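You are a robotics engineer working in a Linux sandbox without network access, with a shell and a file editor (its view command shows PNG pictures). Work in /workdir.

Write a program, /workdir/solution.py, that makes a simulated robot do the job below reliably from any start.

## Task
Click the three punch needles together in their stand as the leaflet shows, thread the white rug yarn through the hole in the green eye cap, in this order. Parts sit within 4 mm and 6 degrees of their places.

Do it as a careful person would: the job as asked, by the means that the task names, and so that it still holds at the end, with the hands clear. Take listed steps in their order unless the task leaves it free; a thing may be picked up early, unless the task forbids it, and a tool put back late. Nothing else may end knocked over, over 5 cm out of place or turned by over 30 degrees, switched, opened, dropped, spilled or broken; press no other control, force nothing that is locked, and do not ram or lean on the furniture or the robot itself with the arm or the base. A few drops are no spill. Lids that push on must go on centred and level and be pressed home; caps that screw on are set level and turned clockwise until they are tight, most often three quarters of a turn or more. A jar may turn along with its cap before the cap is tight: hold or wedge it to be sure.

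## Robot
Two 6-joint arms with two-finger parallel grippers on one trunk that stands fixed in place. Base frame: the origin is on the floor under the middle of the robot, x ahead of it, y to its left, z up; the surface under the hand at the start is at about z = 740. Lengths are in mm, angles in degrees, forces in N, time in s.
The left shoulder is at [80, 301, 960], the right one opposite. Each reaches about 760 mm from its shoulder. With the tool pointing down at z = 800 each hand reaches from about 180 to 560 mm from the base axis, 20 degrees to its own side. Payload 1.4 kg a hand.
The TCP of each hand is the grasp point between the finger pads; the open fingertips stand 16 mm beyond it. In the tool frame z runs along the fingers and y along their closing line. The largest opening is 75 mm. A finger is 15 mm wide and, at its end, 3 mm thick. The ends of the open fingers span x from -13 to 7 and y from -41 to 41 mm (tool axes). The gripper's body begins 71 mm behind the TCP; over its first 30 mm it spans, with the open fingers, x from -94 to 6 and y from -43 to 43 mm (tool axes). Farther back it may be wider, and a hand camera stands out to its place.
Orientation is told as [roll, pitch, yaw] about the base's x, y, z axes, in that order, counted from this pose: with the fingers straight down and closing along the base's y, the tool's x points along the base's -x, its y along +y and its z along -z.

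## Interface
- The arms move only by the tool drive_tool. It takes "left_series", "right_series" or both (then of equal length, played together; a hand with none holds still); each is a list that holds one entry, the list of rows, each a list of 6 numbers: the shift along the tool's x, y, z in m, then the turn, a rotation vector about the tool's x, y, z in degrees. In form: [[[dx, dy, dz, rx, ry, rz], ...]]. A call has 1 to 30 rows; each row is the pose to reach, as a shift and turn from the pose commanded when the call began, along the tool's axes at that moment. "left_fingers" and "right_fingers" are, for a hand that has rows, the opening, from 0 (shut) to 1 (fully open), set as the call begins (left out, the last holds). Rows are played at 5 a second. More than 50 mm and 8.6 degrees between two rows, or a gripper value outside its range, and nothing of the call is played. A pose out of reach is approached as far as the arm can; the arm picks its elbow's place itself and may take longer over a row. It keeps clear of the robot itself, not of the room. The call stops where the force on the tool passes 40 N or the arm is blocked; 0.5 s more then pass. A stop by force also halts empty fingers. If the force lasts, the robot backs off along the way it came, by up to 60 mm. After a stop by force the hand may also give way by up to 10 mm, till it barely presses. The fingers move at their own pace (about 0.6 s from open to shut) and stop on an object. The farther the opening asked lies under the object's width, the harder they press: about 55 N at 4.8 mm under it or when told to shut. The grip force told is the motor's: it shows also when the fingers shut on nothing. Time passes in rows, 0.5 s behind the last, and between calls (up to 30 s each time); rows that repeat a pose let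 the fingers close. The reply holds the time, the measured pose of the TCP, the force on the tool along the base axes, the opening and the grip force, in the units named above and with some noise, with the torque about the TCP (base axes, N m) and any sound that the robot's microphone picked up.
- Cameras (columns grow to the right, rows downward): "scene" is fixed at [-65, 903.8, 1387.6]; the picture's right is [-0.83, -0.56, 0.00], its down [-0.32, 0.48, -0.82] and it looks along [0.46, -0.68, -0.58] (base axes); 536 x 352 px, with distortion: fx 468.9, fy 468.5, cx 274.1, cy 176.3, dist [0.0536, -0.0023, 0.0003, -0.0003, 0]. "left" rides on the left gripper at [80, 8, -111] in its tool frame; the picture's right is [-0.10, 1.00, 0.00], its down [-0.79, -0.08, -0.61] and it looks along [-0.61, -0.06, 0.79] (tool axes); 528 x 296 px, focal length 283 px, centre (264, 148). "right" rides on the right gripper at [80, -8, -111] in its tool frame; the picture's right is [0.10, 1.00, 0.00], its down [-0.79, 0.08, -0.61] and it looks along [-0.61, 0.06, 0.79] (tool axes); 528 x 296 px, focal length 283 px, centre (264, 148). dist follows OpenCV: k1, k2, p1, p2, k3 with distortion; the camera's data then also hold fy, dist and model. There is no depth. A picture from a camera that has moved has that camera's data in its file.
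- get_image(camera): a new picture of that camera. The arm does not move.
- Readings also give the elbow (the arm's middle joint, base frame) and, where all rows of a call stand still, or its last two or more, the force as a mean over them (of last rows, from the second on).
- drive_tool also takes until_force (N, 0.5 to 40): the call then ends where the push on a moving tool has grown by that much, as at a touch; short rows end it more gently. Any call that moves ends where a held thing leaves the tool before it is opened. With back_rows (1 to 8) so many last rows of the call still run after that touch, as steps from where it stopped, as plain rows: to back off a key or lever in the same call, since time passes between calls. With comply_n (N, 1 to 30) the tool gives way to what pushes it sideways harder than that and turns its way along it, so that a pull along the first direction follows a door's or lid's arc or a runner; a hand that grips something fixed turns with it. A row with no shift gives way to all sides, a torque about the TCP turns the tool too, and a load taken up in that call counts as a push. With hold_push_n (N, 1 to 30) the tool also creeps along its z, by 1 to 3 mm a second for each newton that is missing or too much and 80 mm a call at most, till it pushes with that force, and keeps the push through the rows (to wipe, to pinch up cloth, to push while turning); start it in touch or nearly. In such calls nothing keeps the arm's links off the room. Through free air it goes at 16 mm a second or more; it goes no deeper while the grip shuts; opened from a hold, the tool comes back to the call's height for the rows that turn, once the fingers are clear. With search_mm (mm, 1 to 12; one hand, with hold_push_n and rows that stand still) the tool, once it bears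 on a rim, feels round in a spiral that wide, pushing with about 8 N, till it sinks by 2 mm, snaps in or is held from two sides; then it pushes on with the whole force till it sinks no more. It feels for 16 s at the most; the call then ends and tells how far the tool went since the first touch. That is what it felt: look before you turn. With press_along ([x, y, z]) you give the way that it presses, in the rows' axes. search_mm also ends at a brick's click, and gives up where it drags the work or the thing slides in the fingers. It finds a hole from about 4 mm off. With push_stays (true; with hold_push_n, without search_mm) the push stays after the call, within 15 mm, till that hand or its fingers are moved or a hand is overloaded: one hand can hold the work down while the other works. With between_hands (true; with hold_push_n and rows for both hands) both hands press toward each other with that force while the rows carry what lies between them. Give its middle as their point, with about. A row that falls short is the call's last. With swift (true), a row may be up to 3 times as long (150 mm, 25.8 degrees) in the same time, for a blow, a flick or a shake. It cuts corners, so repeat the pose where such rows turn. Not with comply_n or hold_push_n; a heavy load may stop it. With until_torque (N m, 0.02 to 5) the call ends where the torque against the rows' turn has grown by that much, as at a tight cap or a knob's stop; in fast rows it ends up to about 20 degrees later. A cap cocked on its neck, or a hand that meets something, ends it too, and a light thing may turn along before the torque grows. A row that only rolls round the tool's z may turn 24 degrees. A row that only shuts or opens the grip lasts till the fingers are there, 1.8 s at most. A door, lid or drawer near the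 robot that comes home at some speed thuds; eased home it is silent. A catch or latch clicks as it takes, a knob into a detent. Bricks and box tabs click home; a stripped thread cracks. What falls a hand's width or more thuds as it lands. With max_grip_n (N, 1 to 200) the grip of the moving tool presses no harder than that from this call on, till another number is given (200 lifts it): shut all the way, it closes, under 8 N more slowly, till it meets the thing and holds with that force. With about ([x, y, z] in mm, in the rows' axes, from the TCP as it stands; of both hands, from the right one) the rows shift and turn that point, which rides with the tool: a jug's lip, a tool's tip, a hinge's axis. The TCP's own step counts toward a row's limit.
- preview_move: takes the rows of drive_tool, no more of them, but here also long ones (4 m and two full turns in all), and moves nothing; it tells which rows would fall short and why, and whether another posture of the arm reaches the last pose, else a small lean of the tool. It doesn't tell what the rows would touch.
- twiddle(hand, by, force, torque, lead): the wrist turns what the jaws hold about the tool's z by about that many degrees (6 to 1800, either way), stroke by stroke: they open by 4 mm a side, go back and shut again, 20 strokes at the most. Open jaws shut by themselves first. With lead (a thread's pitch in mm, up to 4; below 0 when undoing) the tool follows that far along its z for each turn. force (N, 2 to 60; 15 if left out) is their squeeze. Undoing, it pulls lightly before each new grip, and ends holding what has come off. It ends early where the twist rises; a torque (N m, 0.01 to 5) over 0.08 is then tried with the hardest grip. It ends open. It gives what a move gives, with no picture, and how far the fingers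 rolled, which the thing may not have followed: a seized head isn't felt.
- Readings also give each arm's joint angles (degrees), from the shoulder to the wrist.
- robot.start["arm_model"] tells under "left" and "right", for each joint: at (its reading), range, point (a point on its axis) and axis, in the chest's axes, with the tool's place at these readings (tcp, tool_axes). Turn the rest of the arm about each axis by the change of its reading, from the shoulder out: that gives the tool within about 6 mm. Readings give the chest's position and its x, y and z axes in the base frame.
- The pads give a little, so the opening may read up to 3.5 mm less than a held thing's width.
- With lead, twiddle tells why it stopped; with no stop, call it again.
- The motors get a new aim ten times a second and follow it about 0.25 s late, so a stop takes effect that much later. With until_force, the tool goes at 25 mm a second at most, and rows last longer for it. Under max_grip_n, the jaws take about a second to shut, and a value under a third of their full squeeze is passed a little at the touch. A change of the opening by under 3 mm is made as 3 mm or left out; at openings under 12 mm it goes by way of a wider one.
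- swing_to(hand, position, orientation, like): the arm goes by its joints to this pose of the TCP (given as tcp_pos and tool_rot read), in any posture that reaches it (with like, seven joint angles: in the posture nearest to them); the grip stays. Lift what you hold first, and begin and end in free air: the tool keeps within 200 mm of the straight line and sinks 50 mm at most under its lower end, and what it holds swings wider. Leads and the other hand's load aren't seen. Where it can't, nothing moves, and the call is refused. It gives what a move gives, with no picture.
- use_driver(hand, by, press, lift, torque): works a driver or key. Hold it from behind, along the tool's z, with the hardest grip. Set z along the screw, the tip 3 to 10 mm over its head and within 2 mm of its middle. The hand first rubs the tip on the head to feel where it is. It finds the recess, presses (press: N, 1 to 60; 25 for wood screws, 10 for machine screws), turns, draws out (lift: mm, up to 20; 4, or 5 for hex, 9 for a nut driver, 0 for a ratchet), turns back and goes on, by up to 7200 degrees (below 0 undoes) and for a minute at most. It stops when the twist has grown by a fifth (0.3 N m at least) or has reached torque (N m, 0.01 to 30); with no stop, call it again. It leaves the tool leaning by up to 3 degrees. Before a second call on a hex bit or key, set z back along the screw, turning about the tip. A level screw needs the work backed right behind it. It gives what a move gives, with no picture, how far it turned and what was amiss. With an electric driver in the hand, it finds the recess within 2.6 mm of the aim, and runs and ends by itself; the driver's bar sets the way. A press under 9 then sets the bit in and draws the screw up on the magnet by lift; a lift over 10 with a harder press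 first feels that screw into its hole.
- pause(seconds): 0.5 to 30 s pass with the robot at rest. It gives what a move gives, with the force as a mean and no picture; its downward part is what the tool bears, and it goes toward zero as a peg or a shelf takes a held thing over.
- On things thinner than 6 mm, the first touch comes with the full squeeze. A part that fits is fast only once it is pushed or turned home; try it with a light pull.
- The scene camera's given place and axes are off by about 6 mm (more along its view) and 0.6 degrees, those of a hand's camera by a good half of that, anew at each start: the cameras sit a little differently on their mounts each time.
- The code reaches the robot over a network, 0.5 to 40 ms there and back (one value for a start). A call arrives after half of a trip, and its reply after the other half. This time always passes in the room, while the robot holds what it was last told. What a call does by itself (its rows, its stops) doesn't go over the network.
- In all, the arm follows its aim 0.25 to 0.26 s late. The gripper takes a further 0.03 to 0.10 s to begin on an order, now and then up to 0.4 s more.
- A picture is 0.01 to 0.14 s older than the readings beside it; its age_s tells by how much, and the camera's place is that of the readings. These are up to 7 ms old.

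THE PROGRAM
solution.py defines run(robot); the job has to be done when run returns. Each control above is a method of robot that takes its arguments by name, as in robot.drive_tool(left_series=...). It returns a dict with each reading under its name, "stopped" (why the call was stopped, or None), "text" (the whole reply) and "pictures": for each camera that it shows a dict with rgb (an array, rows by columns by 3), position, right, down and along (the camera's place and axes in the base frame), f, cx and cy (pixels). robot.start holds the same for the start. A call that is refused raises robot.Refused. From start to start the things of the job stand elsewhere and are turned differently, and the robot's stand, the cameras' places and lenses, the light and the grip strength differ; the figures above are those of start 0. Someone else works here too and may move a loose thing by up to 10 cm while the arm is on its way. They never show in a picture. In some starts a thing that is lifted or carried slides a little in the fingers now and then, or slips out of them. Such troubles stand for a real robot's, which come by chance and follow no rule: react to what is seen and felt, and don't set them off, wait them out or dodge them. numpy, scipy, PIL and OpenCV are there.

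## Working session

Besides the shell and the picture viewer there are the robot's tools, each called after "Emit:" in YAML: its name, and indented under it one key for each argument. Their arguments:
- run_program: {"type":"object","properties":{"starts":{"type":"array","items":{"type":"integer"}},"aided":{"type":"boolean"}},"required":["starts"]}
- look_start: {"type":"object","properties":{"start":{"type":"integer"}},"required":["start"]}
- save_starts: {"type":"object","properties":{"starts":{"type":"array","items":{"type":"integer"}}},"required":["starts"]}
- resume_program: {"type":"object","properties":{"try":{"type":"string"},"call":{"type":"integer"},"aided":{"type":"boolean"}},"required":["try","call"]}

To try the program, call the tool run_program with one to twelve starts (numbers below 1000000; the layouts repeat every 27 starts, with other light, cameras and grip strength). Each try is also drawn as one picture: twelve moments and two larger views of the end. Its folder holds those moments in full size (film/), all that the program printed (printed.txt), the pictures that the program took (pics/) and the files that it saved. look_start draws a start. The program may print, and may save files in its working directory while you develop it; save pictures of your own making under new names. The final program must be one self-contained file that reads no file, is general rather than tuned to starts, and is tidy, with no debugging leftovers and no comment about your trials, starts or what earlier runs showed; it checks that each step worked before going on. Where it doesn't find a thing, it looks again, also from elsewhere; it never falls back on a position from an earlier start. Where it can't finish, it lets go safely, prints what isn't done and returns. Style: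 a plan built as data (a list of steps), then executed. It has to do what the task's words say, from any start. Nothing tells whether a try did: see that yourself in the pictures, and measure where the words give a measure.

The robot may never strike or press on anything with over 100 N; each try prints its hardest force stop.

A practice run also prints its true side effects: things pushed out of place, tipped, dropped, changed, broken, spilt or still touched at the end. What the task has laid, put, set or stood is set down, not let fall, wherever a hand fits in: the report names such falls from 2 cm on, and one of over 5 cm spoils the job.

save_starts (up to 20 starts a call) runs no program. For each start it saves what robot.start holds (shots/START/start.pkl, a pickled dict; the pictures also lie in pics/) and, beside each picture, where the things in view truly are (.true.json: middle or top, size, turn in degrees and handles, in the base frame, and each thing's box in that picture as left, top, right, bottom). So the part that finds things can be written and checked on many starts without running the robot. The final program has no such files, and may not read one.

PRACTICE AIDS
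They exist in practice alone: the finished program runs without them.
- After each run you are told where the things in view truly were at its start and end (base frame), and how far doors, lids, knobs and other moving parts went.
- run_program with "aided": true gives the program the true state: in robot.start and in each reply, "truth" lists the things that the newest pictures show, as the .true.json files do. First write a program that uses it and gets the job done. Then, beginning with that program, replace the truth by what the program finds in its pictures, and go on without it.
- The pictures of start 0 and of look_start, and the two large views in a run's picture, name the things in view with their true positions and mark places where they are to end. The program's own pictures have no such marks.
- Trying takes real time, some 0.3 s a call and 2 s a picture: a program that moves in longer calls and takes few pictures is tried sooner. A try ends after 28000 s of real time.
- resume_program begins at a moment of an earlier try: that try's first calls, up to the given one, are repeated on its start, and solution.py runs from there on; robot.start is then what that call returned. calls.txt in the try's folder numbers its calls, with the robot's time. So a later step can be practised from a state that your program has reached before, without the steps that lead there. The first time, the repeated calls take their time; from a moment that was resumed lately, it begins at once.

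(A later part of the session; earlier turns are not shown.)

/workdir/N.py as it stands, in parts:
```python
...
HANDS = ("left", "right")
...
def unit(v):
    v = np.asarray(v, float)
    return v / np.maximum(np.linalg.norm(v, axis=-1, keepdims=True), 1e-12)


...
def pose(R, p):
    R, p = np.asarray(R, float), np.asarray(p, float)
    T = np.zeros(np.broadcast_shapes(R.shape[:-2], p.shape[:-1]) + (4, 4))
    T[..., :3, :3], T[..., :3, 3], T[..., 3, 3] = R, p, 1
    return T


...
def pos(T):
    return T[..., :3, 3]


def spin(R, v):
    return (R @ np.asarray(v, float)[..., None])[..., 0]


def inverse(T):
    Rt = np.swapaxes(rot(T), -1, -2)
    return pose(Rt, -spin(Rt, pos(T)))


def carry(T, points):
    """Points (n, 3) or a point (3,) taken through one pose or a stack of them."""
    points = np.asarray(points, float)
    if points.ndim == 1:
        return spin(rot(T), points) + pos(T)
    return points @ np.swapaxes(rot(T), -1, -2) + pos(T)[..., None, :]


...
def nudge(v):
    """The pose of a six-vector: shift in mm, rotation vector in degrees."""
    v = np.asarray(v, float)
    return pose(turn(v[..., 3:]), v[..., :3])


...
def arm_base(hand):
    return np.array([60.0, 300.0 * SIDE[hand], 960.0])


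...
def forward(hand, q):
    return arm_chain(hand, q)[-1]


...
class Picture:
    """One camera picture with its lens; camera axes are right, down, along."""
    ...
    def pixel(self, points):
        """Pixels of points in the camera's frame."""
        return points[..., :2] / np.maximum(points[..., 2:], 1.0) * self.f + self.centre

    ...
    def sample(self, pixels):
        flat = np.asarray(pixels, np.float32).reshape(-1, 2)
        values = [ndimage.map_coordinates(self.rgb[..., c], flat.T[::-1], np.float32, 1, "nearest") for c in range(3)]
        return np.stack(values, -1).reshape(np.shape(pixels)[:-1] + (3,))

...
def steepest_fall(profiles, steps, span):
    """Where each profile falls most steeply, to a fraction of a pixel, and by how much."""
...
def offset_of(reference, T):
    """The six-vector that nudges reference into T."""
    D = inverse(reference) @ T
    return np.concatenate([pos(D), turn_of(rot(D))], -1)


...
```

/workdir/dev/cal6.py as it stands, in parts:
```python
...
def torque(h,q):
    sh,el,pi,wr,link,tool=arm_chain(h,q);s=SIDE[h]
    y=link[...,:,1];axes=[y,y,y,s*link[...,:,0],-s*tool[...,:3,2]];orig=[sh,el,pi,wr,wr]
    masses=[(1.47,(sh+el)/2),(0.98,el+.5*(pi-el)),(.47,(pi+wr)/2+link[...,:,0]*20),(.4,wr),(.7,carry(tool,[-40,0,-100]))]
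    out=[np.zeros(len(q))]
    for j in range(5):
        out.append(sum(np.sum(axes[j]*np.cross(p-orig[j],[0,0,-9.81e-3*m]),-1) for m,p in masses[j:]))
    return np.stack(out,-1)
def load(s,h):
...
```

View /workdir/v/p.png

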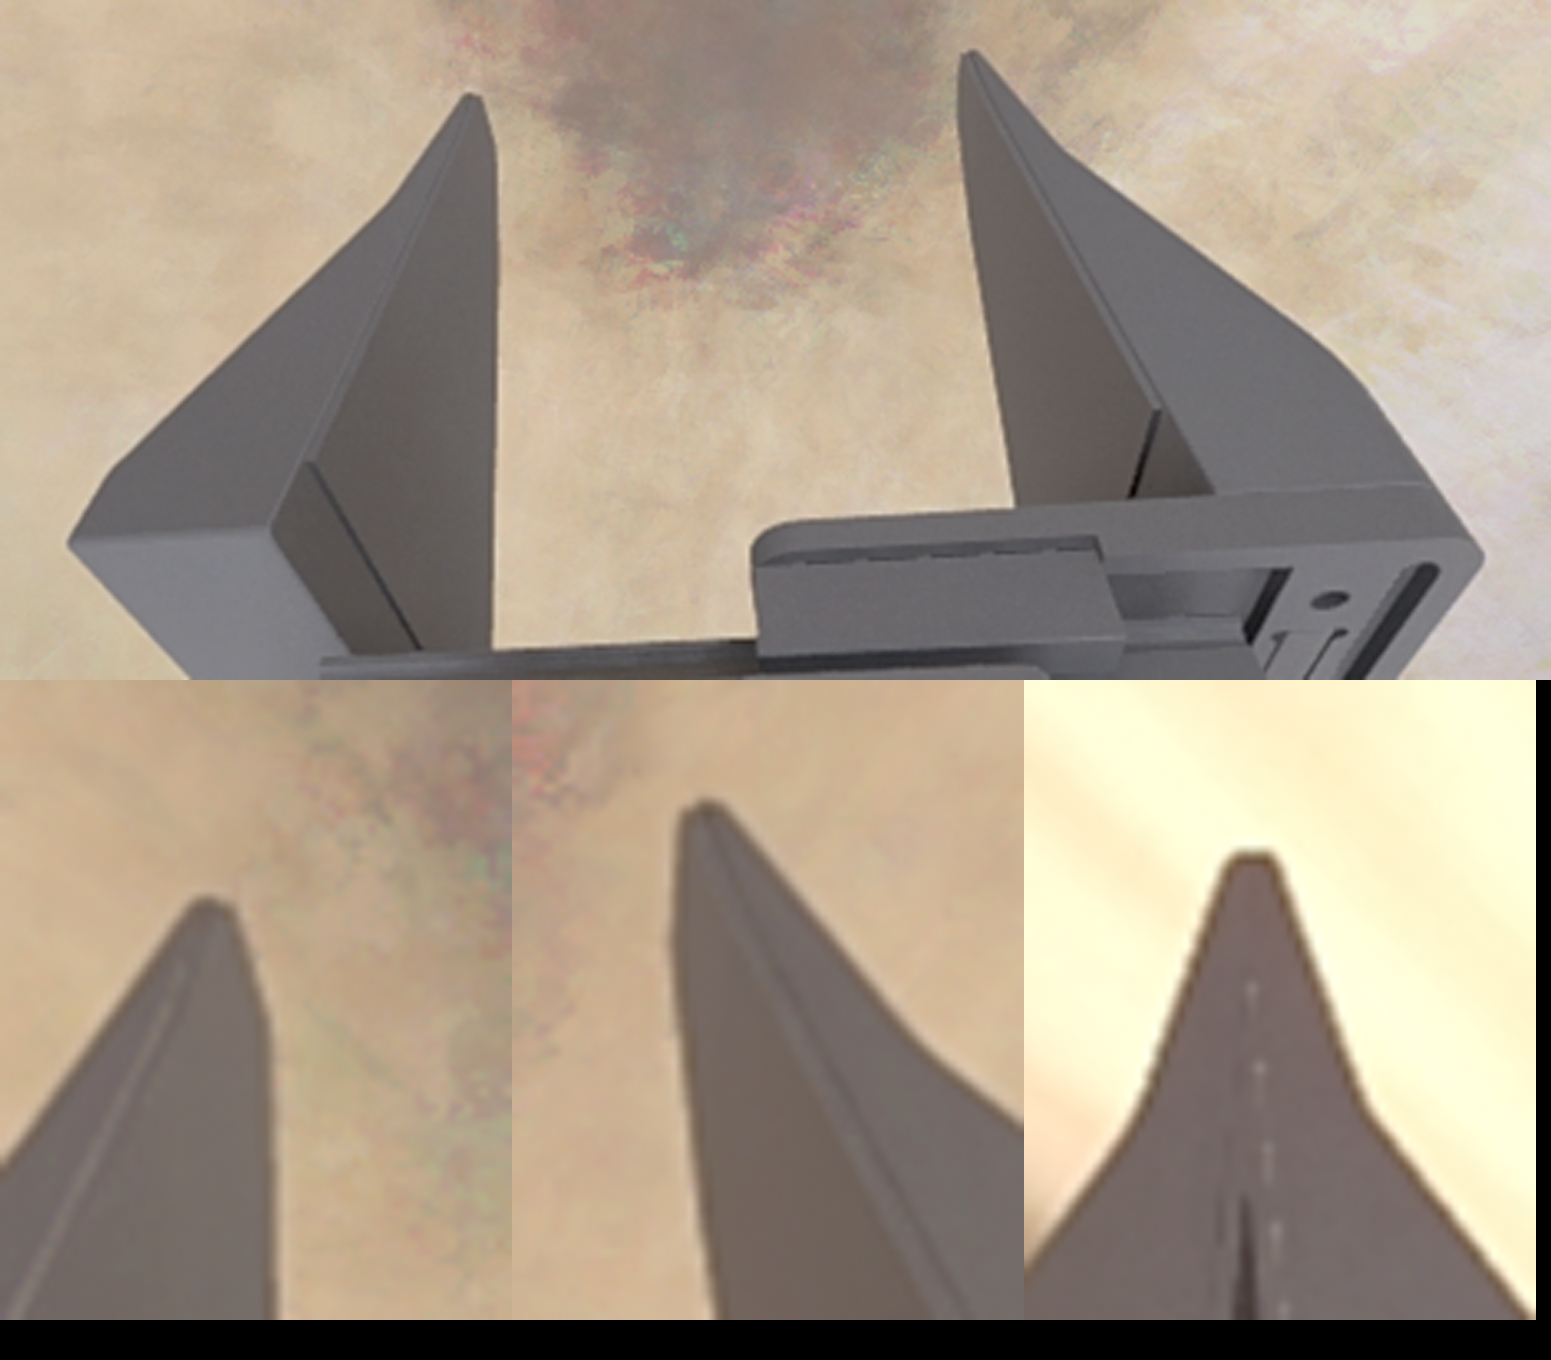

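```bash
cd /workdir; cat > dev/cal7.py <<'E'
import sys;sys.path.insert(0,'/workdir');sys.path.insert(0,'/workdir/dev')
from cal6 import *
def mount_prior(s,h):
    q,M,C,W,dirn,cov=load(s,h);tau=torque(h,q)
    def model(x):
        dq=x[12:18]+dirn*[-.19,-.06,-.02,-.04,-.08,-.08]+tau*(x[18:24]+[0,.03,.04,.4,.6,.07])+np.tanh(tau/.1)*x[24:30]
        B=pose(np.eye(3),arm_base(h))
        return B@nudge(x[6:12])@inverse(B)@forward(h,q+dq)@M@nudge(x[:6])
    sp=np.r_[[10,10,10,4,4,4],[30,30,30,2,2,2],[5]*6,[.01,.03,.03,.3,.3,.1],[.01,.01,.01,.1,.1,.1]]
    r=least_squares(lambda x:np.r_[spin(W,offset_of(C,model(x))).ravel(),x/sp],np.zeros(30),loss='soft_l1',f_scale=2)
    return M,r.x[:6],np.linalg.inv(r.jac.T@r.jac)[:6,:6]
def segs(p,gap):
    xA,zA,xB,xC,yD,xE,yE,zE,xF,yF=p
    A,B,C,D,E,F=[xA,0,zA],[xB,0,zA],[xC,0,-35],[xA,yD,zA],[xE,yE,zE],[xF,yF,-48]
    out=[]
    for s in (-1,1):
        L=[(D,E,6,[0,1,0]),(E,F,10,[0,1,0]),(A,D,2,[0,0,1])]+([(A,B,3,[0,-1,1]),(B,C,12,[0,-1,0])] if gap>30 else [])
        for a,b,n,o in L:
            a,b=np.array(a,float),np.array(b,float)
            for t in np.linspace(0,1,n+2)[1:-1]: out.append(((a+t*(b-a)+[0,gap/2,0])*[1,s,1],unit(b-a)*[1,s,1],np.array(o)*[1,s,1]))
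    return [np.array(x) for x in zip(*out)]
def find(pic,M,p,gap,span):
    X,T,O=segs(p,gap);I=inverse(M);uv=pic.pixel(carry(I,X));al=unit(pic.pixel(carry(I,X+.1*T))-uv);n=al[:,::-1]*[1,-1]
    n*=np.sign(np.sum(n*(pic.pixel(carry(I,X+O))-uv),-1))[:,None]
    steps=np.arange(-span-3,span+3.01,.5);rgb=pic.sample(uv[:,None]+steps[:,None]*n[:,None])
    w,drop,_=steepest_fall(-(rgb@np.array([1,.3,-.5])),steps,span)
    return n,np.sum(uv*n,-1)+w,drop>20
data=[]
for s in (0,5,9,18,22,6):
    log=pickle.load(open(f'runs/007_start{s}/log.pkl','rb'))
    for h in HANDS:
        L=[l for l in log if l[0]==h];pics=[(Picture(l[1],h),l[2][h+'_finger_gap']) for l in L[:3]]
        pics.append((Picture(dict(L[3][1],rgb=np.median([l[1]['rgb'] for l in L[3:]],0).astype(np.uint8)),h),74.9))
        data.append((s,h,pics)+mount_prior(s,h))
p=np.array([5,16,-5,-40,2,5,5,-10,5,17.]);m=np.array([d[4] for d in data])
for span in (14,12,8,5,3,2,2):
    obs=[[find(pic,d[3]@nudge(m[i]),p,g,span) for pic,g in d[2]] for i,d in enumerate(data)]
    def f(x):
        out=[]
        S={g:segs(x[:10],g)[0] for d in data for _,g in d[2]}
        for i,d in enumerate(data):
            v=x[10+6*i:16+6*i];I=inverse(d[3]@nudge(v))
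            for (pic,g),(n,o,ok) in zip(d[2],obs[i]): out.append((np.sum(pic.pixel(carry(I,S[g]))*n,-1)-o)[ok]/.5)
            out.append(np.linalg.cholesky(np.linalg.inv(d[5])).T@(v-d[4]))
        return np.concatenate(out)
    r=least_squares(f,np.r_[p,m.ravel()],loss='soft_l1',max_nfev=6);p=r.x[:10];m=r.x[10:].reshape(-1,6)
    print(span,p,np.median(np.abs(r.fun))*.5)
for i,d in enumerate(data):
    e=m[i]-d[4];print(d[0],d[1],'mount',m[i],'chi',round(e@np.linalg.inv(d[5])@e,1),'abs',pos(d[3]@nudge(m[i])))
print(m.mean(0),m.std(0));print(data[0][3],data[1][3])
E
export OMP_NUM_THREADS=1 OPENBLAS_NUM_THREADS=1; time python3 dev/cal7.py
```

```text
14 [  4.79  15.82  -5.32 -40.26   2.25   6.12   6.23  -9.64   7.04  19.56] 0.7277122021497888
12 [  5.41  15.32  -7.49 -41.72   2.69   7.21   5.64 -11.79   7.76  20.3 ] 0.35618229385005407
8 [  5.54  14.92  -8.05 -41.32   2.37   7.68   6.01 -14.23   7.35  20.53] 0.2776122430198029
5 [  5.56  14.95  -8.08 -41.29   2.36   7.64   6.13 -14.39   7.36  20.56] 0.2811819341425803
3 [  5.56  14.94  -8.1  -41.23   2.35   7.64   6.14 -14.41   7.37  20.55] 0.2795078613249018
2 [  5.56  14.94  -8.09 -41.22   2.35   7.64   6.14 -14.41   7.37  20.55] 0.27935712806922197
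2 [  5.56  14.94  -8.09 -41.22   2.35   7.64   6.14 -14.41   7.37  20.55] 0.2788254904439498
0 left mount [-1.9   0.4   1.65 -0.14 -0.12  0.08] chi 109.5 abs [  79.55    5.85 -110.53]
0 right mount [ 1.38  1.12  2.69 -0.07 -0.16  0.  ] chi 34.4 abs [  77.75   -6.38 -109.45]
5 left mount [-3.29 -0.08 -0.83 -0.18 -0.1  -0.09] chi 15.9 abs [  81.46    4.84 -112.03]
5 right mount [-0.74 -1.49  2.37 -0.16  0.    0.07] chi 33.1 abs [  79.95   -8.77 -108.23]
9 left mount [-0.06 -1.5   2.91  0.23 -0.16 -0.3 ] chi 17.0 abs [  79.74    7.49 -108.31]
9 right mount [-6.96  2.6   2.27 -0.43 -0.18 -0.4 ] chi 21.9 abs [  76.12  -14.29 -110.78]
18 left mount [-2.11  2.19 -4.31  0.38  0.21 -0.03] chi 0.9 abs [  81.22    5.81 -116.09]
18 right mount [-2.56  2.5   2.65 -0.01  0.01 -0.24] chi 16.6 abs [  76.7    -9.87 -110.66]
22 left mount [ 0.26 -1.14 -7.26 -0.17  0.14  0.11] chi 11.9 abs [  85.49    8.75 -116.24]
22 right mount [-0.14  1.16 -0.48  0.08 -0.17  0.1 ] chi 17.7 abs [  79.88   -7.98 -112.41]
6 left mount [-0.84 -4.79  6.22  0.27 -0.21  0.11] chi 10.9 abs [  80.58    6.8  -103.77]
6 right mount [ 0.06 -1.41  1.77 -0.32  0.2   0.24] chi 9.1 abs [  80.29   -7.6  -108.74]
[-1.41 -0.04  0.8  -0.04 -0.04 -0.03] [2.11 2.07 3.44 0.23 0.15 0.18]
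[[  -0.1    -0.79   -0.61   80.68]
 [   1.     -0.08   -0.06    7.87]
 [   0.     -0.61    0.79 -111.59]
 [   0.      0.      0.      1.  ]] [[   0.1    -0.79   -0.61   80.14]
 [   1.      0.08    0.06   -8.  ]
 [  -0.     -0.61    0.79 -110.88]
 [   0.      0.      0.      1.  ]]
real	1m39.703s
user	1m38.617s
sys	0m0.408s
```

```bash
cd /workdir && ls && wc -l src/*.py dev/*.py
```

```text
N.py
__pycache__
build.py
cal2_0.pkl
cal2_18.pkl
cal2_22.pkl
cal2_5.pkl
cal2_6.pkl
cal2_9.pkl
cal_0.pkl
cal_18.pkl
cal_22.pkl
cal_5.pkl
cal_6.pkl
cal_9.pkl
dev
kin.py
kin0.py
mont.py
pics
plot.py
runs
shots
solution.py
src
start0
t1.py
truth.py
v
   11 src/p0_head.py
  173 src/p1_geom.py
   93 src/p2_room.py
  229 src/p3_sight.py
   38 dev/cal1.py
   56 dev/cal2.py
   23 dev/cal3.py
   58 dev/cal4.py
   21 dev/cal5.py
   41 dev/cal6.py
   50 dev/cal7.py
   56 dev/calib.py
  849 total
```

```bash
cd /workdir && cat src/p0_head.py src/p1_geom.py src/p2_room.py
```

```text
"""Click three punch needles together in their stand and thread the green one."""

import itertools
import math
from dataclasses import dataclass, field

import cv2
import numpy as np
from scipy import ndimage
from scipy.optimize import least_squares
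from scipy.spatial.transform import Rotation
# ---------------------------------------------------------------- geometry

TABLE = 740.0
UP = np.array([0.0, 0.0, 1.0])
HANDS = ("left", "right")
SIDE = {"left": 1, "right": -1}
OTHER = {"left": "right", "right": "left"}
TOOL_DOWN = np.diag([-1.0, 1.0, -1.0])
JOINT_LOW = np.array([-148.0, -88, 2, -88, 2, -118])
JOINT_HIGH = np.array([173.0, 118, 175, 88, 178, 118])
UPPER_ARM, FOREARM, WRIST_DROP = 264.0, np.array([245.0, 0, 60]), 74.0
WRIST_TO_TCP = np.array([44.0, 0, 166.3])


def unit(v):
    v = np.asarray(v, float)
    return v / np.maximum(np.linalg.norm(v, axis=-1, keepdims=True), 1e-12)


def norm(v):
    return np.linalg.norm(v, axis=-1)


def wrap(angle, period=360.0):
    return (angle + period / 2) % period - period / 2


def about(axis, degrees):
    """Rotation matrices about the base's x (0), y (1) or z (2)."""
    a = np.radians(np.asarray(degrees, float))
    i, j = (axis + 1) % 3, (axis + 2) % 3
    R = np.zeros(a.shape + (3, 3))
    R[..., axis, axis] = 1
    R[..., i, i] = R[..., j, j] = np.cos(a)
    R[..., j, i] = np.sin(a)
    R[..., i, j] = -np.sin(a)
    return R


def turn(rotvec):
    """Rotation matrices of rotation vectors in degrees."""
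    return Rotation.from_rotvec(np.radians(rotvec)).as_matrix()


def turn_of(R):
    return np.degrees(Rotation.from_matrix(R).as_rotvec())


def turn_onto(a, b):
    """The shortest rotation that takes direction a to direction b."""
    a, b = unit(a), unit(b)
    axis = np.cross(a, b)
    return turn(unit(axis) * math.degrees(math.atan2(norm(axis), a @ b)))


def angle_between(a, b):
    return np.degrees(np.arccos(np.clip(np.sum(unit(a) * unit(b), -1), -1, 1)))


def heading(degrees):
    a = np.radians(degrees)
    return np.stack([np.cos(a), np.sin(a), np.zeros_like(a)], -1)


def bearing(v):
    return np.degrees(np.arctan2(v[..., 1], v[..., 0]))


def frame_along(axis):
    """A rotation whose z is the given axis."""
    z = unit(axis)
    x = unit(np.cross([0, 1.0, 0] if abs(z[2]) > 0.9 else UP, z))
    return np.column_stack([x, np.cross(z, x), z])


def pose(R, p):
    R, p = np.asarray(R, float), np.asarray(p, float)
    T = np.zeros(np.broadcast_shapes(R.shape[:-2], p.shape[:-1]) + (4, 4))
    T[..., :3, :3], T[..., :3, 3], T[..., 3, 3] = R, p, 1
    return T


def rot(T):
    return T[..., :3, :3]


def pos(T):
    return T[..., :3, 3]


def spin(R, v):
    return (R @ np.asarray(v, float)[..., None])[..., 0]


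def inverse(T):
    Rt = np.swapaxes(rot(T), -1, -2)
    return pose(Rt, -spin(Rt, pos(T)))


def carry(T, points):
    """Points (n, 3) or a point (3,) taken through one pose or a stack of them."""
    points = np.asarray(points, float)
    if points.ndim == 1:
        return spin(rot(T), points) + pos(T)
    return points @ np.swapaxes(rot(T), -1, -2) + pos(T)[..., None, :]


def shifted(T, v):
    return pose(rot(T), pos(T) + v)


def nudge(v):
    """The pose of a six-vector: shift in mm, rotation vector in degrees."""
    v = np.asarray(v, float)
    return pose(turn(v[..., 3:]), v[..., :3])


def blend(A, B, fractions):
    """Poses on the straight way from A to B."""
    f = np.asarray(fractions, float)[:, None]
    return pose(rot(A) @ turn(f * turn_of(rot(A).T @ rot(B))), pos(A) + f * (pos(B) - pos(A)))


def told_rotation(roll_pitch_yaw):
    return Rotation.from_euler("xyz", roll_pitch_yaw, degrees=True).as_matrix() @ TOOL_DOWN


def arm_base(hand):
    return np.array([60.0, 300.0 * SIDE[hand], 960.0])


def arm_chain(hand, q):
    """Shoulder, elbow, wrist pitch joint, wrist centre, wrist frame and tool pose."""
    q, s = np.asarray(q, float), SIDE[hand]
    plane = about(2, -s * q[..., 0])
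    shoulder = arm_base(hand) + spin(plane, [20.0, 0, 0])
    elbow = shoulder + spin(plane @ about(1, q[..., 1]), UPPER_ARM * UP)
    pitch = elbow + spin(plane @ about(1, q[..., 1] + q[..., 2] - 90), FOREARM)
    link = plane @ about(1, q[..., 1] + q[..., 2] + q[..., 3] - 180)
    wrist = pitch - spin(link, WRIST_DROP * UP)
    R = link @ about(0, s * (q[..., 4] - 90)) @ about(2, s * q[..., 5]) @ TOOL_DOWN
    return shoulder, elbow, pitch, wrist, link, pose(R, wrist + spin(R, WRIST_TO_TCP))


def forward(hand, q):
    return arm_chain(hand, q)[-1]


def solve_joints(hand, T):
    """Joint angles for tool poses, elbow up; NaN where the pose is out of reach."""
    s = SIDE[hand]
    w = pos(T) - spin(rot(T), WRIST_TO_TCP) - arm_base(hand)
    azimuth = bearing(w)
    M = about(2, -azimuth) @ rot(T) @ TOOL_DOWN
    pitch = np.arctan2(M[..., 0, 2], M[..., 2, 2])
    pitch = np.where(pitch > 2.2, pitch - 2 * np.pi, pitch)
    side = np.degrees(-np.arcsin(np.clip(M[..., 1, 2], -1, 1)))
    roll = np.degrees(np.arctan2(M[..., 1, 0], M[..., 1, 1]))
    out = np.hypot(w[..., 0], w[..., 1]) - 20 + WRIST_DROP * np.sin(pitch)
    high = w[..., 2] + WRIST_DROP * np.cos(pitch)
    fore = norm(FOREARM)
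    c = (out**2 + high**2 - UPPER_ARM**2 - fore**2) / (2 * UPPER_ARM * fore)
    bend = np.arccos(np.where(np.abs(c) <= 1, c, np.nan))
    q2 = np.degrees(np.arctan2(out, high) - np.arctan2(fore * np.sin(bend), UPPER_ARM + fore * np.cos(bend)))
    q3 = np.degrees(bend + math.atan2(FOREARM[2], FOREARM[0]))
    return np.stack([-s * azimuth, q2, q3, np.degrees(pitch) + 180 - q2 - q3, 90 + s * side, s * roll], -1)


def joint_room(q):
    """Degrees left to the nearest joint limit or to a stretched or folded wrist or elbow."""
    low = np.maximum(JOINT_LOW, [-110, -60, 26, -88, 8, -118])
    high = np.minimum(JOINT_HIGH, [110, 118, 170, 88, 172, 118])
    return np.nan_to_num(np.minimum(q - low, high - q).min(-1), nan=-99.0)
# ---------------------------------------------------------------- clearance

@dataclass
class Box:
    place: np.ndarray
    size: np.ndarray

    def distance(self, points):
        d = np.abs((points - pos(self.place)) @ rot(self.place)) - np.asarray(self.size) / 2
        return norm(np.maximum(d, 0)) + np.minimum(d.max(-1), 0)

    def bounds(self):
        return pos(self.place), norm(np.asarray(self.size)) / 2


@dataclass
class Rod:
    start: np.ndarray
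    end: np.ndarray
    radius: float

    def distance(self, points):
        along = self.end - self.start
        t = np.clip((points - self.start) @ along / max(along @ along, 1e-9), 0, 1)
        return norm(points - self.start - t[..., None] * along) - self.radius

    def bounds(self):
        return (self.start + self.end) / 2, norm(self.end - self.start) / 2 + self.radius


FINGER_SECTIONS = ((16, -7, 5, 3), (9, -12, 6, 4), (1, -17, 6, 6), (-9, -24, 6, 8), (-22, -33, 6, 11),
                   (-40, -46, 6, 16), (-52, -64, 6, 20), (-62, -94, 6, 23))


def gripper_balls(hand, gap):
    """Balls (x, y, z, radius) that outline the gripper in its tool frame."""
    balls = []
    for z, back, front, thick in FINGER_SECTIONS:
        for x in np.linspace(back, front, 2 + int((front - back) / 18)):
            balls += [(x, s * (gap / 2 + y), z, 0) for s in (-1, 1) for y in (0, thick)]
    for x, y in itertools.product((-82, -57, -31, -6), (-31, -10, 10, 31)):
        balls += [(x, y, -74, 13), (x, y, -88, 13)]
    balls += [(-44, 0, z, 31) for z in (-115, -145, -175)]
    balls += [(x, 8 * SIDE[hand], -115, 7) for x in (0, 20, 40, 60)]
    balls += [(88, 8 * SIDE[hand], -121, 22)]
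    return np.array(balls, float)


def arm_balls(hand, q, gap, load=None):
    """Centres and radii of balls that outline the arm, gripper and load at joint angles q."""
    shoulder, elbow, pitch, wrist, link, tool = arm_chain(hand, q)
    local = gripper_balls(hand, gap)
    if load is not None:
        local = np.vstack([local, load])
    links = [wrist + spin(link, [x, 0, 0]) for x in (45.0, 75.0)] + [(wrist + pitch) / 2, pitch]
    links += [pitch + f * (elbow - pitch) for f in (0.2, 0.4, 0.6, 0.8, 1)]
    links += [shoulder + f * (elbow - shoulder) for f in (0.25, 0.5, 0.75)]
    radii = np.concatenate([local[:, 3], [40, 40, 36, 45, 40, 40, 42, 50, 60, 45, 45, 45]])
    return np.concatenate([carry(tool, local[:, :3]), np.stack(links, -2)], -2), radii


def arm_rods(hand, q):
    """The arm as an obstacle to the other one."""
    shoulder, elbow, pitch, wrist, link, tool = arm_chain(hand, q)
    return [Rod(shoulder, elbow, 50), Rod(elbow, pitch, 52), Rod(pitch, wrist, 42),
            Rod(wrist, wrist + spin(link, [70.0, 0, 0]), 42), Rod(wrist, carry(tool, [-44, 0, -100]), 32),
            Rod(carry(tool, [-20, 0, -115]), carry(tool, [60, 8 * SIDE[hand], -115]), 8),
            Rod(*[carry(tool, [88, 8 * SIDE[hand], -121])] * 2, 22)]


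def finger_boxes(tool, gap):
    """The fingers and their rail as obstacles to the other hand."""
    boxes = [Box(tool @ pose(np.eye(3), [-44, 0, -80]), np.array([100, max(86, gap + 46), 38]))]
    for (z0, *_), (z1, back, front, thick) in zip(FINGER_SECTIONS, FINGER_SECTIONS[1:]):
        boxes.append(Box(tool @ pose(np.eye(3), [(back + front) / 2, 0, (z0 + z1) / 2]),
                         np.array([front - back, gap + 2 * thick, z0 - z1])))
    return boxes


TRUNK = [Box(pose(np.eye(3), [-10, 0, 885]), np.array([290.0, 880, 70])),
         Rod(np.array([-30.0, 0, 900]), np.array([-30.0, 0, 1800]), 45)]


def clearance(points, radii, obstacles, reach=60.0):
    """Least distance of each set of balls to the obstacles, up to reach."""
    least = np.full(points.shape[:-2], float(reach))
    flat = points.reshape(-1, 3)
    low, high = flat.min(0), flat.max(0)
    for thing in obstacles:
        centre, size = thing.bounds()
        if norm(np.maximum(np.maximum(low - centre, centre - high), 0)) < size + reach + radii.max():
            least = np.minimum(least, (thing.distance(points) - radii).min(-1))
    return least
```

```bash
cd /workdir && cat src/p3_sight.py; cat dev/calib.py; cat build.py truth.py
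```

```text
# ---------------------------------------------------------------- pictures and outlines

COLOURS = ("red", "blue", "green")
TINT_MIX = {"red": (1, -1.75, 0.75), "green": (-0.7, 1, -0.3), "blue": (-0.74, -0.26, 1)}
BLOB_LEVEL = {"red": 0.30, "green": 0.16, "blue": 0.22}


class Picture:
    """One camera picture with its lens; camera axes are right, down, along."""

    def __init__(self, data, camera):
        self.camera = camera
        self.rgb = np.ascontiguousarray(data["rgb"])
        self.f = np.array([data["f"], data.get("fy", data["f"])], float)
        self.centre = np.array([data["cx"], data["cy"]], float) - 0.5
        if "dist" in data:
            K = np.array([[self.f[0], 0, self.centre[0]], [0, self.f[1], self.centre[1]], [0, 0, 1]])
            self.rgb = cv2.undistort(self.rgb, K, np.array(data["dist"], float))
        u, _, vt = np.linalg.svd(np.column_stack([data["right"], data["down"], data["along"]]))
        self.told = pose(u @ vt, data["position"])
        self.place = self.told
        self.size = np.array(self.rgb.shape[1::-1])
        self.screens = []

    def pixel(self, points):
        """Pixels of points in the camera's frame."""
        return points[..., :2] / np.maximum(points[..., 2:], 1.0) * self.f + self.centre

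    def project(self, points):
        return self.pixel(carry(inverse(self.place), points))

    def ray(self, pixels):
        """Unit directions in the camera's frame."""
        xy = (np.asarray(pixels, float) - self.centre) / self.f
        return unit(np.concatenate([xy, np.ones_like(xy[..., :1])], -1))

    def on_level(self, pixels, height):
        d = spin(rot(self.place), self.ray(pixels))
        eye = pos(self.place)
        return eye + d * ((height - eye[2]) / np.minimum(d[..., 2], -1e-3))[..., None]

    def shows(self, points, margin=2.0):
        """Which points (camera frame) are in the picture and not behind a finger."""
        uv = self.pixel(points)
        seen = (points[..., 2] > 20) & (uv > margin).all(-1) & (uv < self.size - 1 - margin).all(-1)
        for normals, offsets in self.screens:
            rate = points @ normals.T
            limit = offsets / np.where(np.abs(rate) < 1e-9, 1e-9, rate)
            enter = np.where(rate < 0, limit, 0).max(-1)
            leave = np.where(rate >= 0, limit, 1).min(-1)
            seen &= enter >= np.minimum(leave, 1)
        return seen

    def sample(self, pixels):
        flat = np.asarray(pixels, np.float32).reshape(-1, 2)
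        values = [ndimage.map_coordinates(self.rgb[..., c], flat.T[::-1], np.float32, 1, "nearest") for c in range(3)]
        return np.stack(values, -1).reshape(np.shape(pixels)[:-1] + (3,))

    def blobs(self, colour):
        """Centre and area of each patch of a colour."""
        strength = tint_share(cv2.GaussianBlur(self.rgb.astype(np.float32), (0, 0), 0.8), colour)
        count, _, stats, centres = cv2.connectedComponentsWithStats((strength > BLOB_LEVEL[colour]).astype(np.uint8))
        return [(centres[i], stats[i, 4]) for i in range(1, count) if stats[i, 4] >= 6]


def tint(rgb, colour):
    """How far a pixel departs from wood and grey toward a colour; linear in the pixel."""
    return rgb @ np.array(TINT_MIX[colour], np.float32)


def tint_share(rgb, colour):
    value = tint(rgb, colour)
    if colour == "red":
        value = np.minimum(value, 1.5 * (rgb[..., 0] - rgb[..., 2]))
    return value / (rgb.max(-1) + 25)


@dataclass
class Drum:
    """A coloured cylinder about a thing's z: solid, a painted band, a flat disc or a hole in one."""
    colour: str
    low: float
    high: float
    radius: float
    kind: str = "solid"
    at: tuple = (0.0, 0.0)

    def outline(self, eye):
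        """Points and tangents of the colour's border seen from eye, and points just inside it."""
        origin = np.array([*self.at, 0.0])
        eye = eye - origin
        facing = math.degrees(math.atan2(eye[1], eye[0]))
        half = math.degrees(math.acos(min(1.0, self.radius / max(math.hypot(eye[0], eye[1]), 1e-6))))
        angles = facing + np.arange(-174.0, 180, 12)
        front = np.abs(angles - facing) < half
        points, tangents = [], []
        for z, sign in ((self.high, 1), (self.low, -1)):
            if self.kind in ("disc", "hole"):
                keep = np.full(len(angles), sign > 0)
            elif self.kind == "solid" and sign * (eye[2] - z) > 0:
                keep = ~front
            else:
                keep = front
            points.append(heading(angles[keep]) * self.radius + z * UP)
            tangents.append(heading(angles[keep] + 90))
        if self.high - self.low > 2 and half > 15:
            heights = np.linspace(self.low, self.high, 2 + max(2, int((self.high - self.low) / 2.2)))[1:-1]
            for side in (-half, half):
                points.append(heading(facing + side) * self.radius + heights[:, None] * UP)
                tangents.append(np.tile(UP, (len(heights), 1)))
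        points = np.vstack(points)
        inside = np.tile((self.low + self.high) / 2 * UP, (len(points), 1))
        if self.kind == "band":
            inside += 0.9 * points * [1, 1, 0] * (np.vstack(tangents)[:, 2:] == 0)
        if self.kind == "hole":
            inside = 2 * points - inside
        return points + origin, np.vstack(tangents), inside + origin


@dataclass
class Edges:
    """Model points, with the picture lines on which they were found: normal . pixel = offset."""
    points: np.ndarray
    normals: np.ndarray
    offsets: np.ndarray
    looked: int

    def misses(self, picture, relative):
        return np.sum(picture.pixel(carry(relative, self.points)) * self.normals, -1) - self.offsets

    def slopes(self, picture, relative):
        """Change of the misses with a nudge of the thing in its own frame."""
        X = carry(relative, self.points)
        g = self.normals * picture.f / X[:, 2:]
        g = np.column_stack([g, -np.sum(g * X[:, :2], -1) / X[:, 2]]) @ rot(relative)
        return np.hstack([g, np.radians(np.cross(self.points, g))])


def steepest_fall(profiles, steps, span):
    """Where each profile falls most steeply, to a fraction of a pixel, and by how much."""
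    smooth = ndimage.gaussian_filter1d(profiles, 1.2, axis=1, mode="nearest")
    fall = -np.gradient(smooth, axis=1)
    score = np.where(np.abs(steps) <= span, fall * (1 - 0.3 * (steps / span) ** 2), -1e9)
    peak = score.argmax(1)
    rows = np.arange(len(peak))[:, None]
    near = np.clip(peak[:, None] + np.arange(-4, 5), 0, len(steps) - 1)
    weight = np.maximum(fall[rows, near] - 0.35 * fall[rows, peak[:, None]], 0) + 1e-9
    where = np.sum(weight * steps[near], 1) / weight.sum(1)
    return where, smooth[rows[:, 0], near[:, 0]] - smooth[rows[:, 0], near[:, -1]], peak


def trace(picture, relative, drums, span, hidden=None):
    """Find the borders of coloured drums near where a thing at this pose would show them."""
    eye = pos(inverse(relative))
    steps = np.arange(-span - 3, span + 3.01, 0.5)
    found, looked = [], 0
    for drum in drums:
        points, tangents, inside = drum.outline(eye)
        X = carry(relative, points)
        seen = picture.shows(X, 3) & picture.shows(carry(relative, points + 1.2 * unit(points - inside)), 1)
        if hidden is not None:
            seen &= ~hidden(eye, points)
        if not seen.any():
            continue
        points, uv = points[seen], picture.pixel(X[seen])
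        along = unit(picture.pixel(carry(relative, points + 0.1 * tangents[seen])) - uv)
        normals = along[:, ::-1] * [1, -1]
        normals *= np.sign(np.sum(normals * (uv - picture.pixel(carry(relative, inside[seen]))), -1))[:, None]
        rgb = picture.sample(uv[:, None] + steps[:, None] * normals[:, None])
        where, drop, peak = steepest_fall(tint(rgb, drum.colour), steps, span)
        within = rgb[np.arange(len(peak)), np.maximum(peak - 4, 0)]
        good = (drop > 4 + 0.07 * within.max(-1)) & (tint_share(within, drum.colour) > 0.45 * BLOB_LEVEL[drum.colour])
        looked += len(points)
        found.append((points[good], normals[good], (np.sum(uv * normals, -1) + where)[good]))
    if not found:
        return Edges(np.zeros((0, 3)), np.zeros((0, 2)), np.zeros(0), 0)
    return Edges(*(np.concatenate(part) for part in zip(*found)), looked)


EDGE_NOISE, EDGE_BIAS = 0.45, (0.12, 0.12, 0.2)


def normal_equations(picture, relative, edges, scale):
    """Information and pull of the edges on a nudge of the thing; common edge errors are allowed for."""
    miss = edges.misses(picture, relative)
    weight = 1 / (1 + (miss / scale) ** 2) ** 2 / EDGE_NOISE**2
    J = np.hstack([edges.slopes(picture, relative), edges.normals, np.ones((len(miss), 1))])
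    H, g = J.T @ (J * weight[:, None]), -J.T @ (weight * miss)
    gain = H[:6, 6:] @ np.linalg.inv(H[6:, 6:] + np.diag(1 / np.square(EDGE_BIAS)))
    return H[:6, :6] - gain @ H[6:, :6], g[:6] - gain @ g[6:]


def offset_of(reference, T):
    """The six-vector that nudges reference into T."""
    D = inverse(reference) @ T
    return np.concatenate([pos(D), turn_of(rot(D))], -1)


@dataclass
class Sighting:
    """A thing's pose in a camera's frame as one picture tells it: |root @ offset - aim|^2 is its cost."""
    picture: Picture
    relative: np.ndarray
    root: np.ndarray
    aim: np.ndarray
    hits: int
    share: float


def fit_outline(picture, guess, drums, prior, spans=(6, 4, 2.5, 2), hidden=None):
    """Refine a thing's pose in the camera's frame; prior is the information on a nudge of the guess."""
    relative = guess
    for span in spans:
        edges = trace(picture, relative, drums, span, hidden)
        if len(edges.offsets) < 6:
            return None
        for scale in (span, max(span / 2, 1.2), max(span / 3, 1.2)):
            H, g = normal_equations(picture, relative, edges, scale)
            relative = relative @ nudge(np.linalg.solve(H + prior, g - prior @ offset_of(guess, relative)))
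    H, g = normal_equations(picture, relative, edges, 1.2)
    values, vectors = np.linalg.eigh(H)
    values = np.maximum(values, 1e-7)
    hits = int(np.sum(np.abs(edges.misses(picture, relative)) < 1.0))
    return Sighting(picture, relative, (vectors * np.sqrt(values)).T, vectors.T @ g / np.sqrt(values),
                    hits, hits / edges.looked)


def information(*spreads):
    return np.diag(1 / np.square(np.array(spreads, float)))
import pickle
def truth_obstacles(things):
    out=[]
    for t in things:
        if 'size' not in t: continue
        c=np.array(t['centre']);s=np.array(t['size'])
        if t['name']=='needle leaflet':
            out.append(Box(pose(about(2,t['yaw'])@about(0,-36),c),np.array([420,10,330.])))
        elif t['tilt']<5: out.append(Box(pose(about(2,t['yaw']),c),s))
        else: out.append(Rod(c,c,s.max()/2))
    return out
def run(robot):
    rng=np.random.default_rng(1);log=[]
    things={t['name']:t for t in robot.start['truth']} if isinstance(robot.start['truth'],list) else None
    print(str(robot.start['truth'])[:300])
    stand=np.array(things['needle stand']['centre'])
    obs=truth_obstacles(things.values())+[Box(pose(about(1,36),[stand[0]+250,stand[1],873]),np.array([10,700,330.]))]
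    last=robot.start;cmd={};Q={}
    def read(r,h): return pose(told_rotation(r[h+'_tool_rot']),r[h+'_tcp_pos'])
    def swing(h,q):
        T=forward(h,q);cmd[h]=T;Q[h]=np.array(q,float)
        return robot.swing_to(hand=h,position=pos(T).tolist(),orientation=Rotation.from_matrix(rot(T)@TOOL_DOWN).as_euler('xyz',degrees=True).tolist())
    def go(h,q,**kw):
        n=int(max(np.abs(q-Q[h]).sum()/8,1))+2
        qs=Q[h]+np.linspace(0,1,n+1)[1:,None]*(q-Q[h]);Ts=forward(h,qs)
        for i in range(0,n,30):
            D=inverse(cmd[h])@Ts[i:i+30]
            rows=np.hstack([pos(D)/1000,turn_of(rot(D))]).tolist()
            r=robot.drive_tool(**{h+'_series':[rows]},**kw);cmd[h]=Ts[i:i+30][-1]
            if r['stopped']: print(r['stopped'])
        Q[h]=q;return r
    PARK=np.array([-55,-10,110,70,90,0.])
    for h in HANDS: r=swing(h,PARK)
    print(robot.preview_move(left_series=[[[0,0,0,0,0,0]]]))
    print(robot.preview_move(left_series=[[[0,0,0.01,0,0,0],[-1,0,0.01,0,0,0]]]))
    log.append(('scene',robot.get_image(camera='scene')['pictures']['scene'],None,None))
    for h in HANDS:
        for g in (0,0.5,1):
            r=go(h,Q[h],**{h+'_fingers':g});r=go(h,Q[h]);log.append((h,robot.get_image(camera=h)['pictures'][h],{k:v for k,v in r.items() if k not in('pictures','truth')},Q[h]))
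        n=0;tries=0
        while n<45 and tries<200000:
            tries+=1
            R=turn(heading(rng.uniform(0,360))*rng.uniform(0,55))@about(2,rng.uniform(-180,180))@TOOL_DOWN
            target=stand+[rng.normal()*30,rng.normal()*50,0]
            cam=target-rng.uniform(220,420)*R@[-np.sin(.45),0,np.cos(.45)]
            q=solve_joints(h,pose(R,cam-R@[80,0,-111]))
            if joint_room(q)<4: continue
            if pos(forward(h,q))[2]<820: continue
            if R[:,2]@[0,0,-1]*np.cos(.45)+R[2,0]*np.sin(.45)<.55: continue
            P,rad=arm_balls(h,Q[h]+np.linspace(0,1,25)[:,None]*(q-Q[h]),75)
            if clearance(P,rad,obs).min()<40 or (P[...,2]-rad).min()<800 or clearance(P[:,:-3],rad[:-3],TRUNK).min()<20: continue
            r=go(h,q);n+=1
            log.append((h,robot.get_image(camera=h)['pictures'][h],{k:v for k,v in r.items() if k not in('pictures','truth')},q))
        print(h,n,tries)
        r=swing(h,PARK)
    pickle.dump(log,open('log.pkl','wb'))
import glob,sys,re
def source(upto=None):
    return '\n\n'.join(open(f).read().rstrip('\n')+'\n' for f in sorted(glob.glob('/workdir/src/p*.py')))
if __name__=='__main__':
    src=source()
    open('/workdir/N.py','w').write(src)
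    if len(sys.argv)>1 and sys.argv[1]=='final': open('/workdir/solution.py','w').write(src)
    elif len(sys.argv)>1: open('/workdir/solution.py','w').write(src+'\n\n'+open(sys.argv[1]).read())
import json,pickle,numpy as np
def truth(s):
    T={}
    for c in ['scene','left','right']:
        for t in json.load(open(f'/workdir/shots/{s}/pics/000_{c}.true.json'))['things']:
            T.setdefault(t['name'],t)
    return T
def start(s): return pickle.load(open(f'/workdir/shots/{s}/start.pkl','rb'))
```

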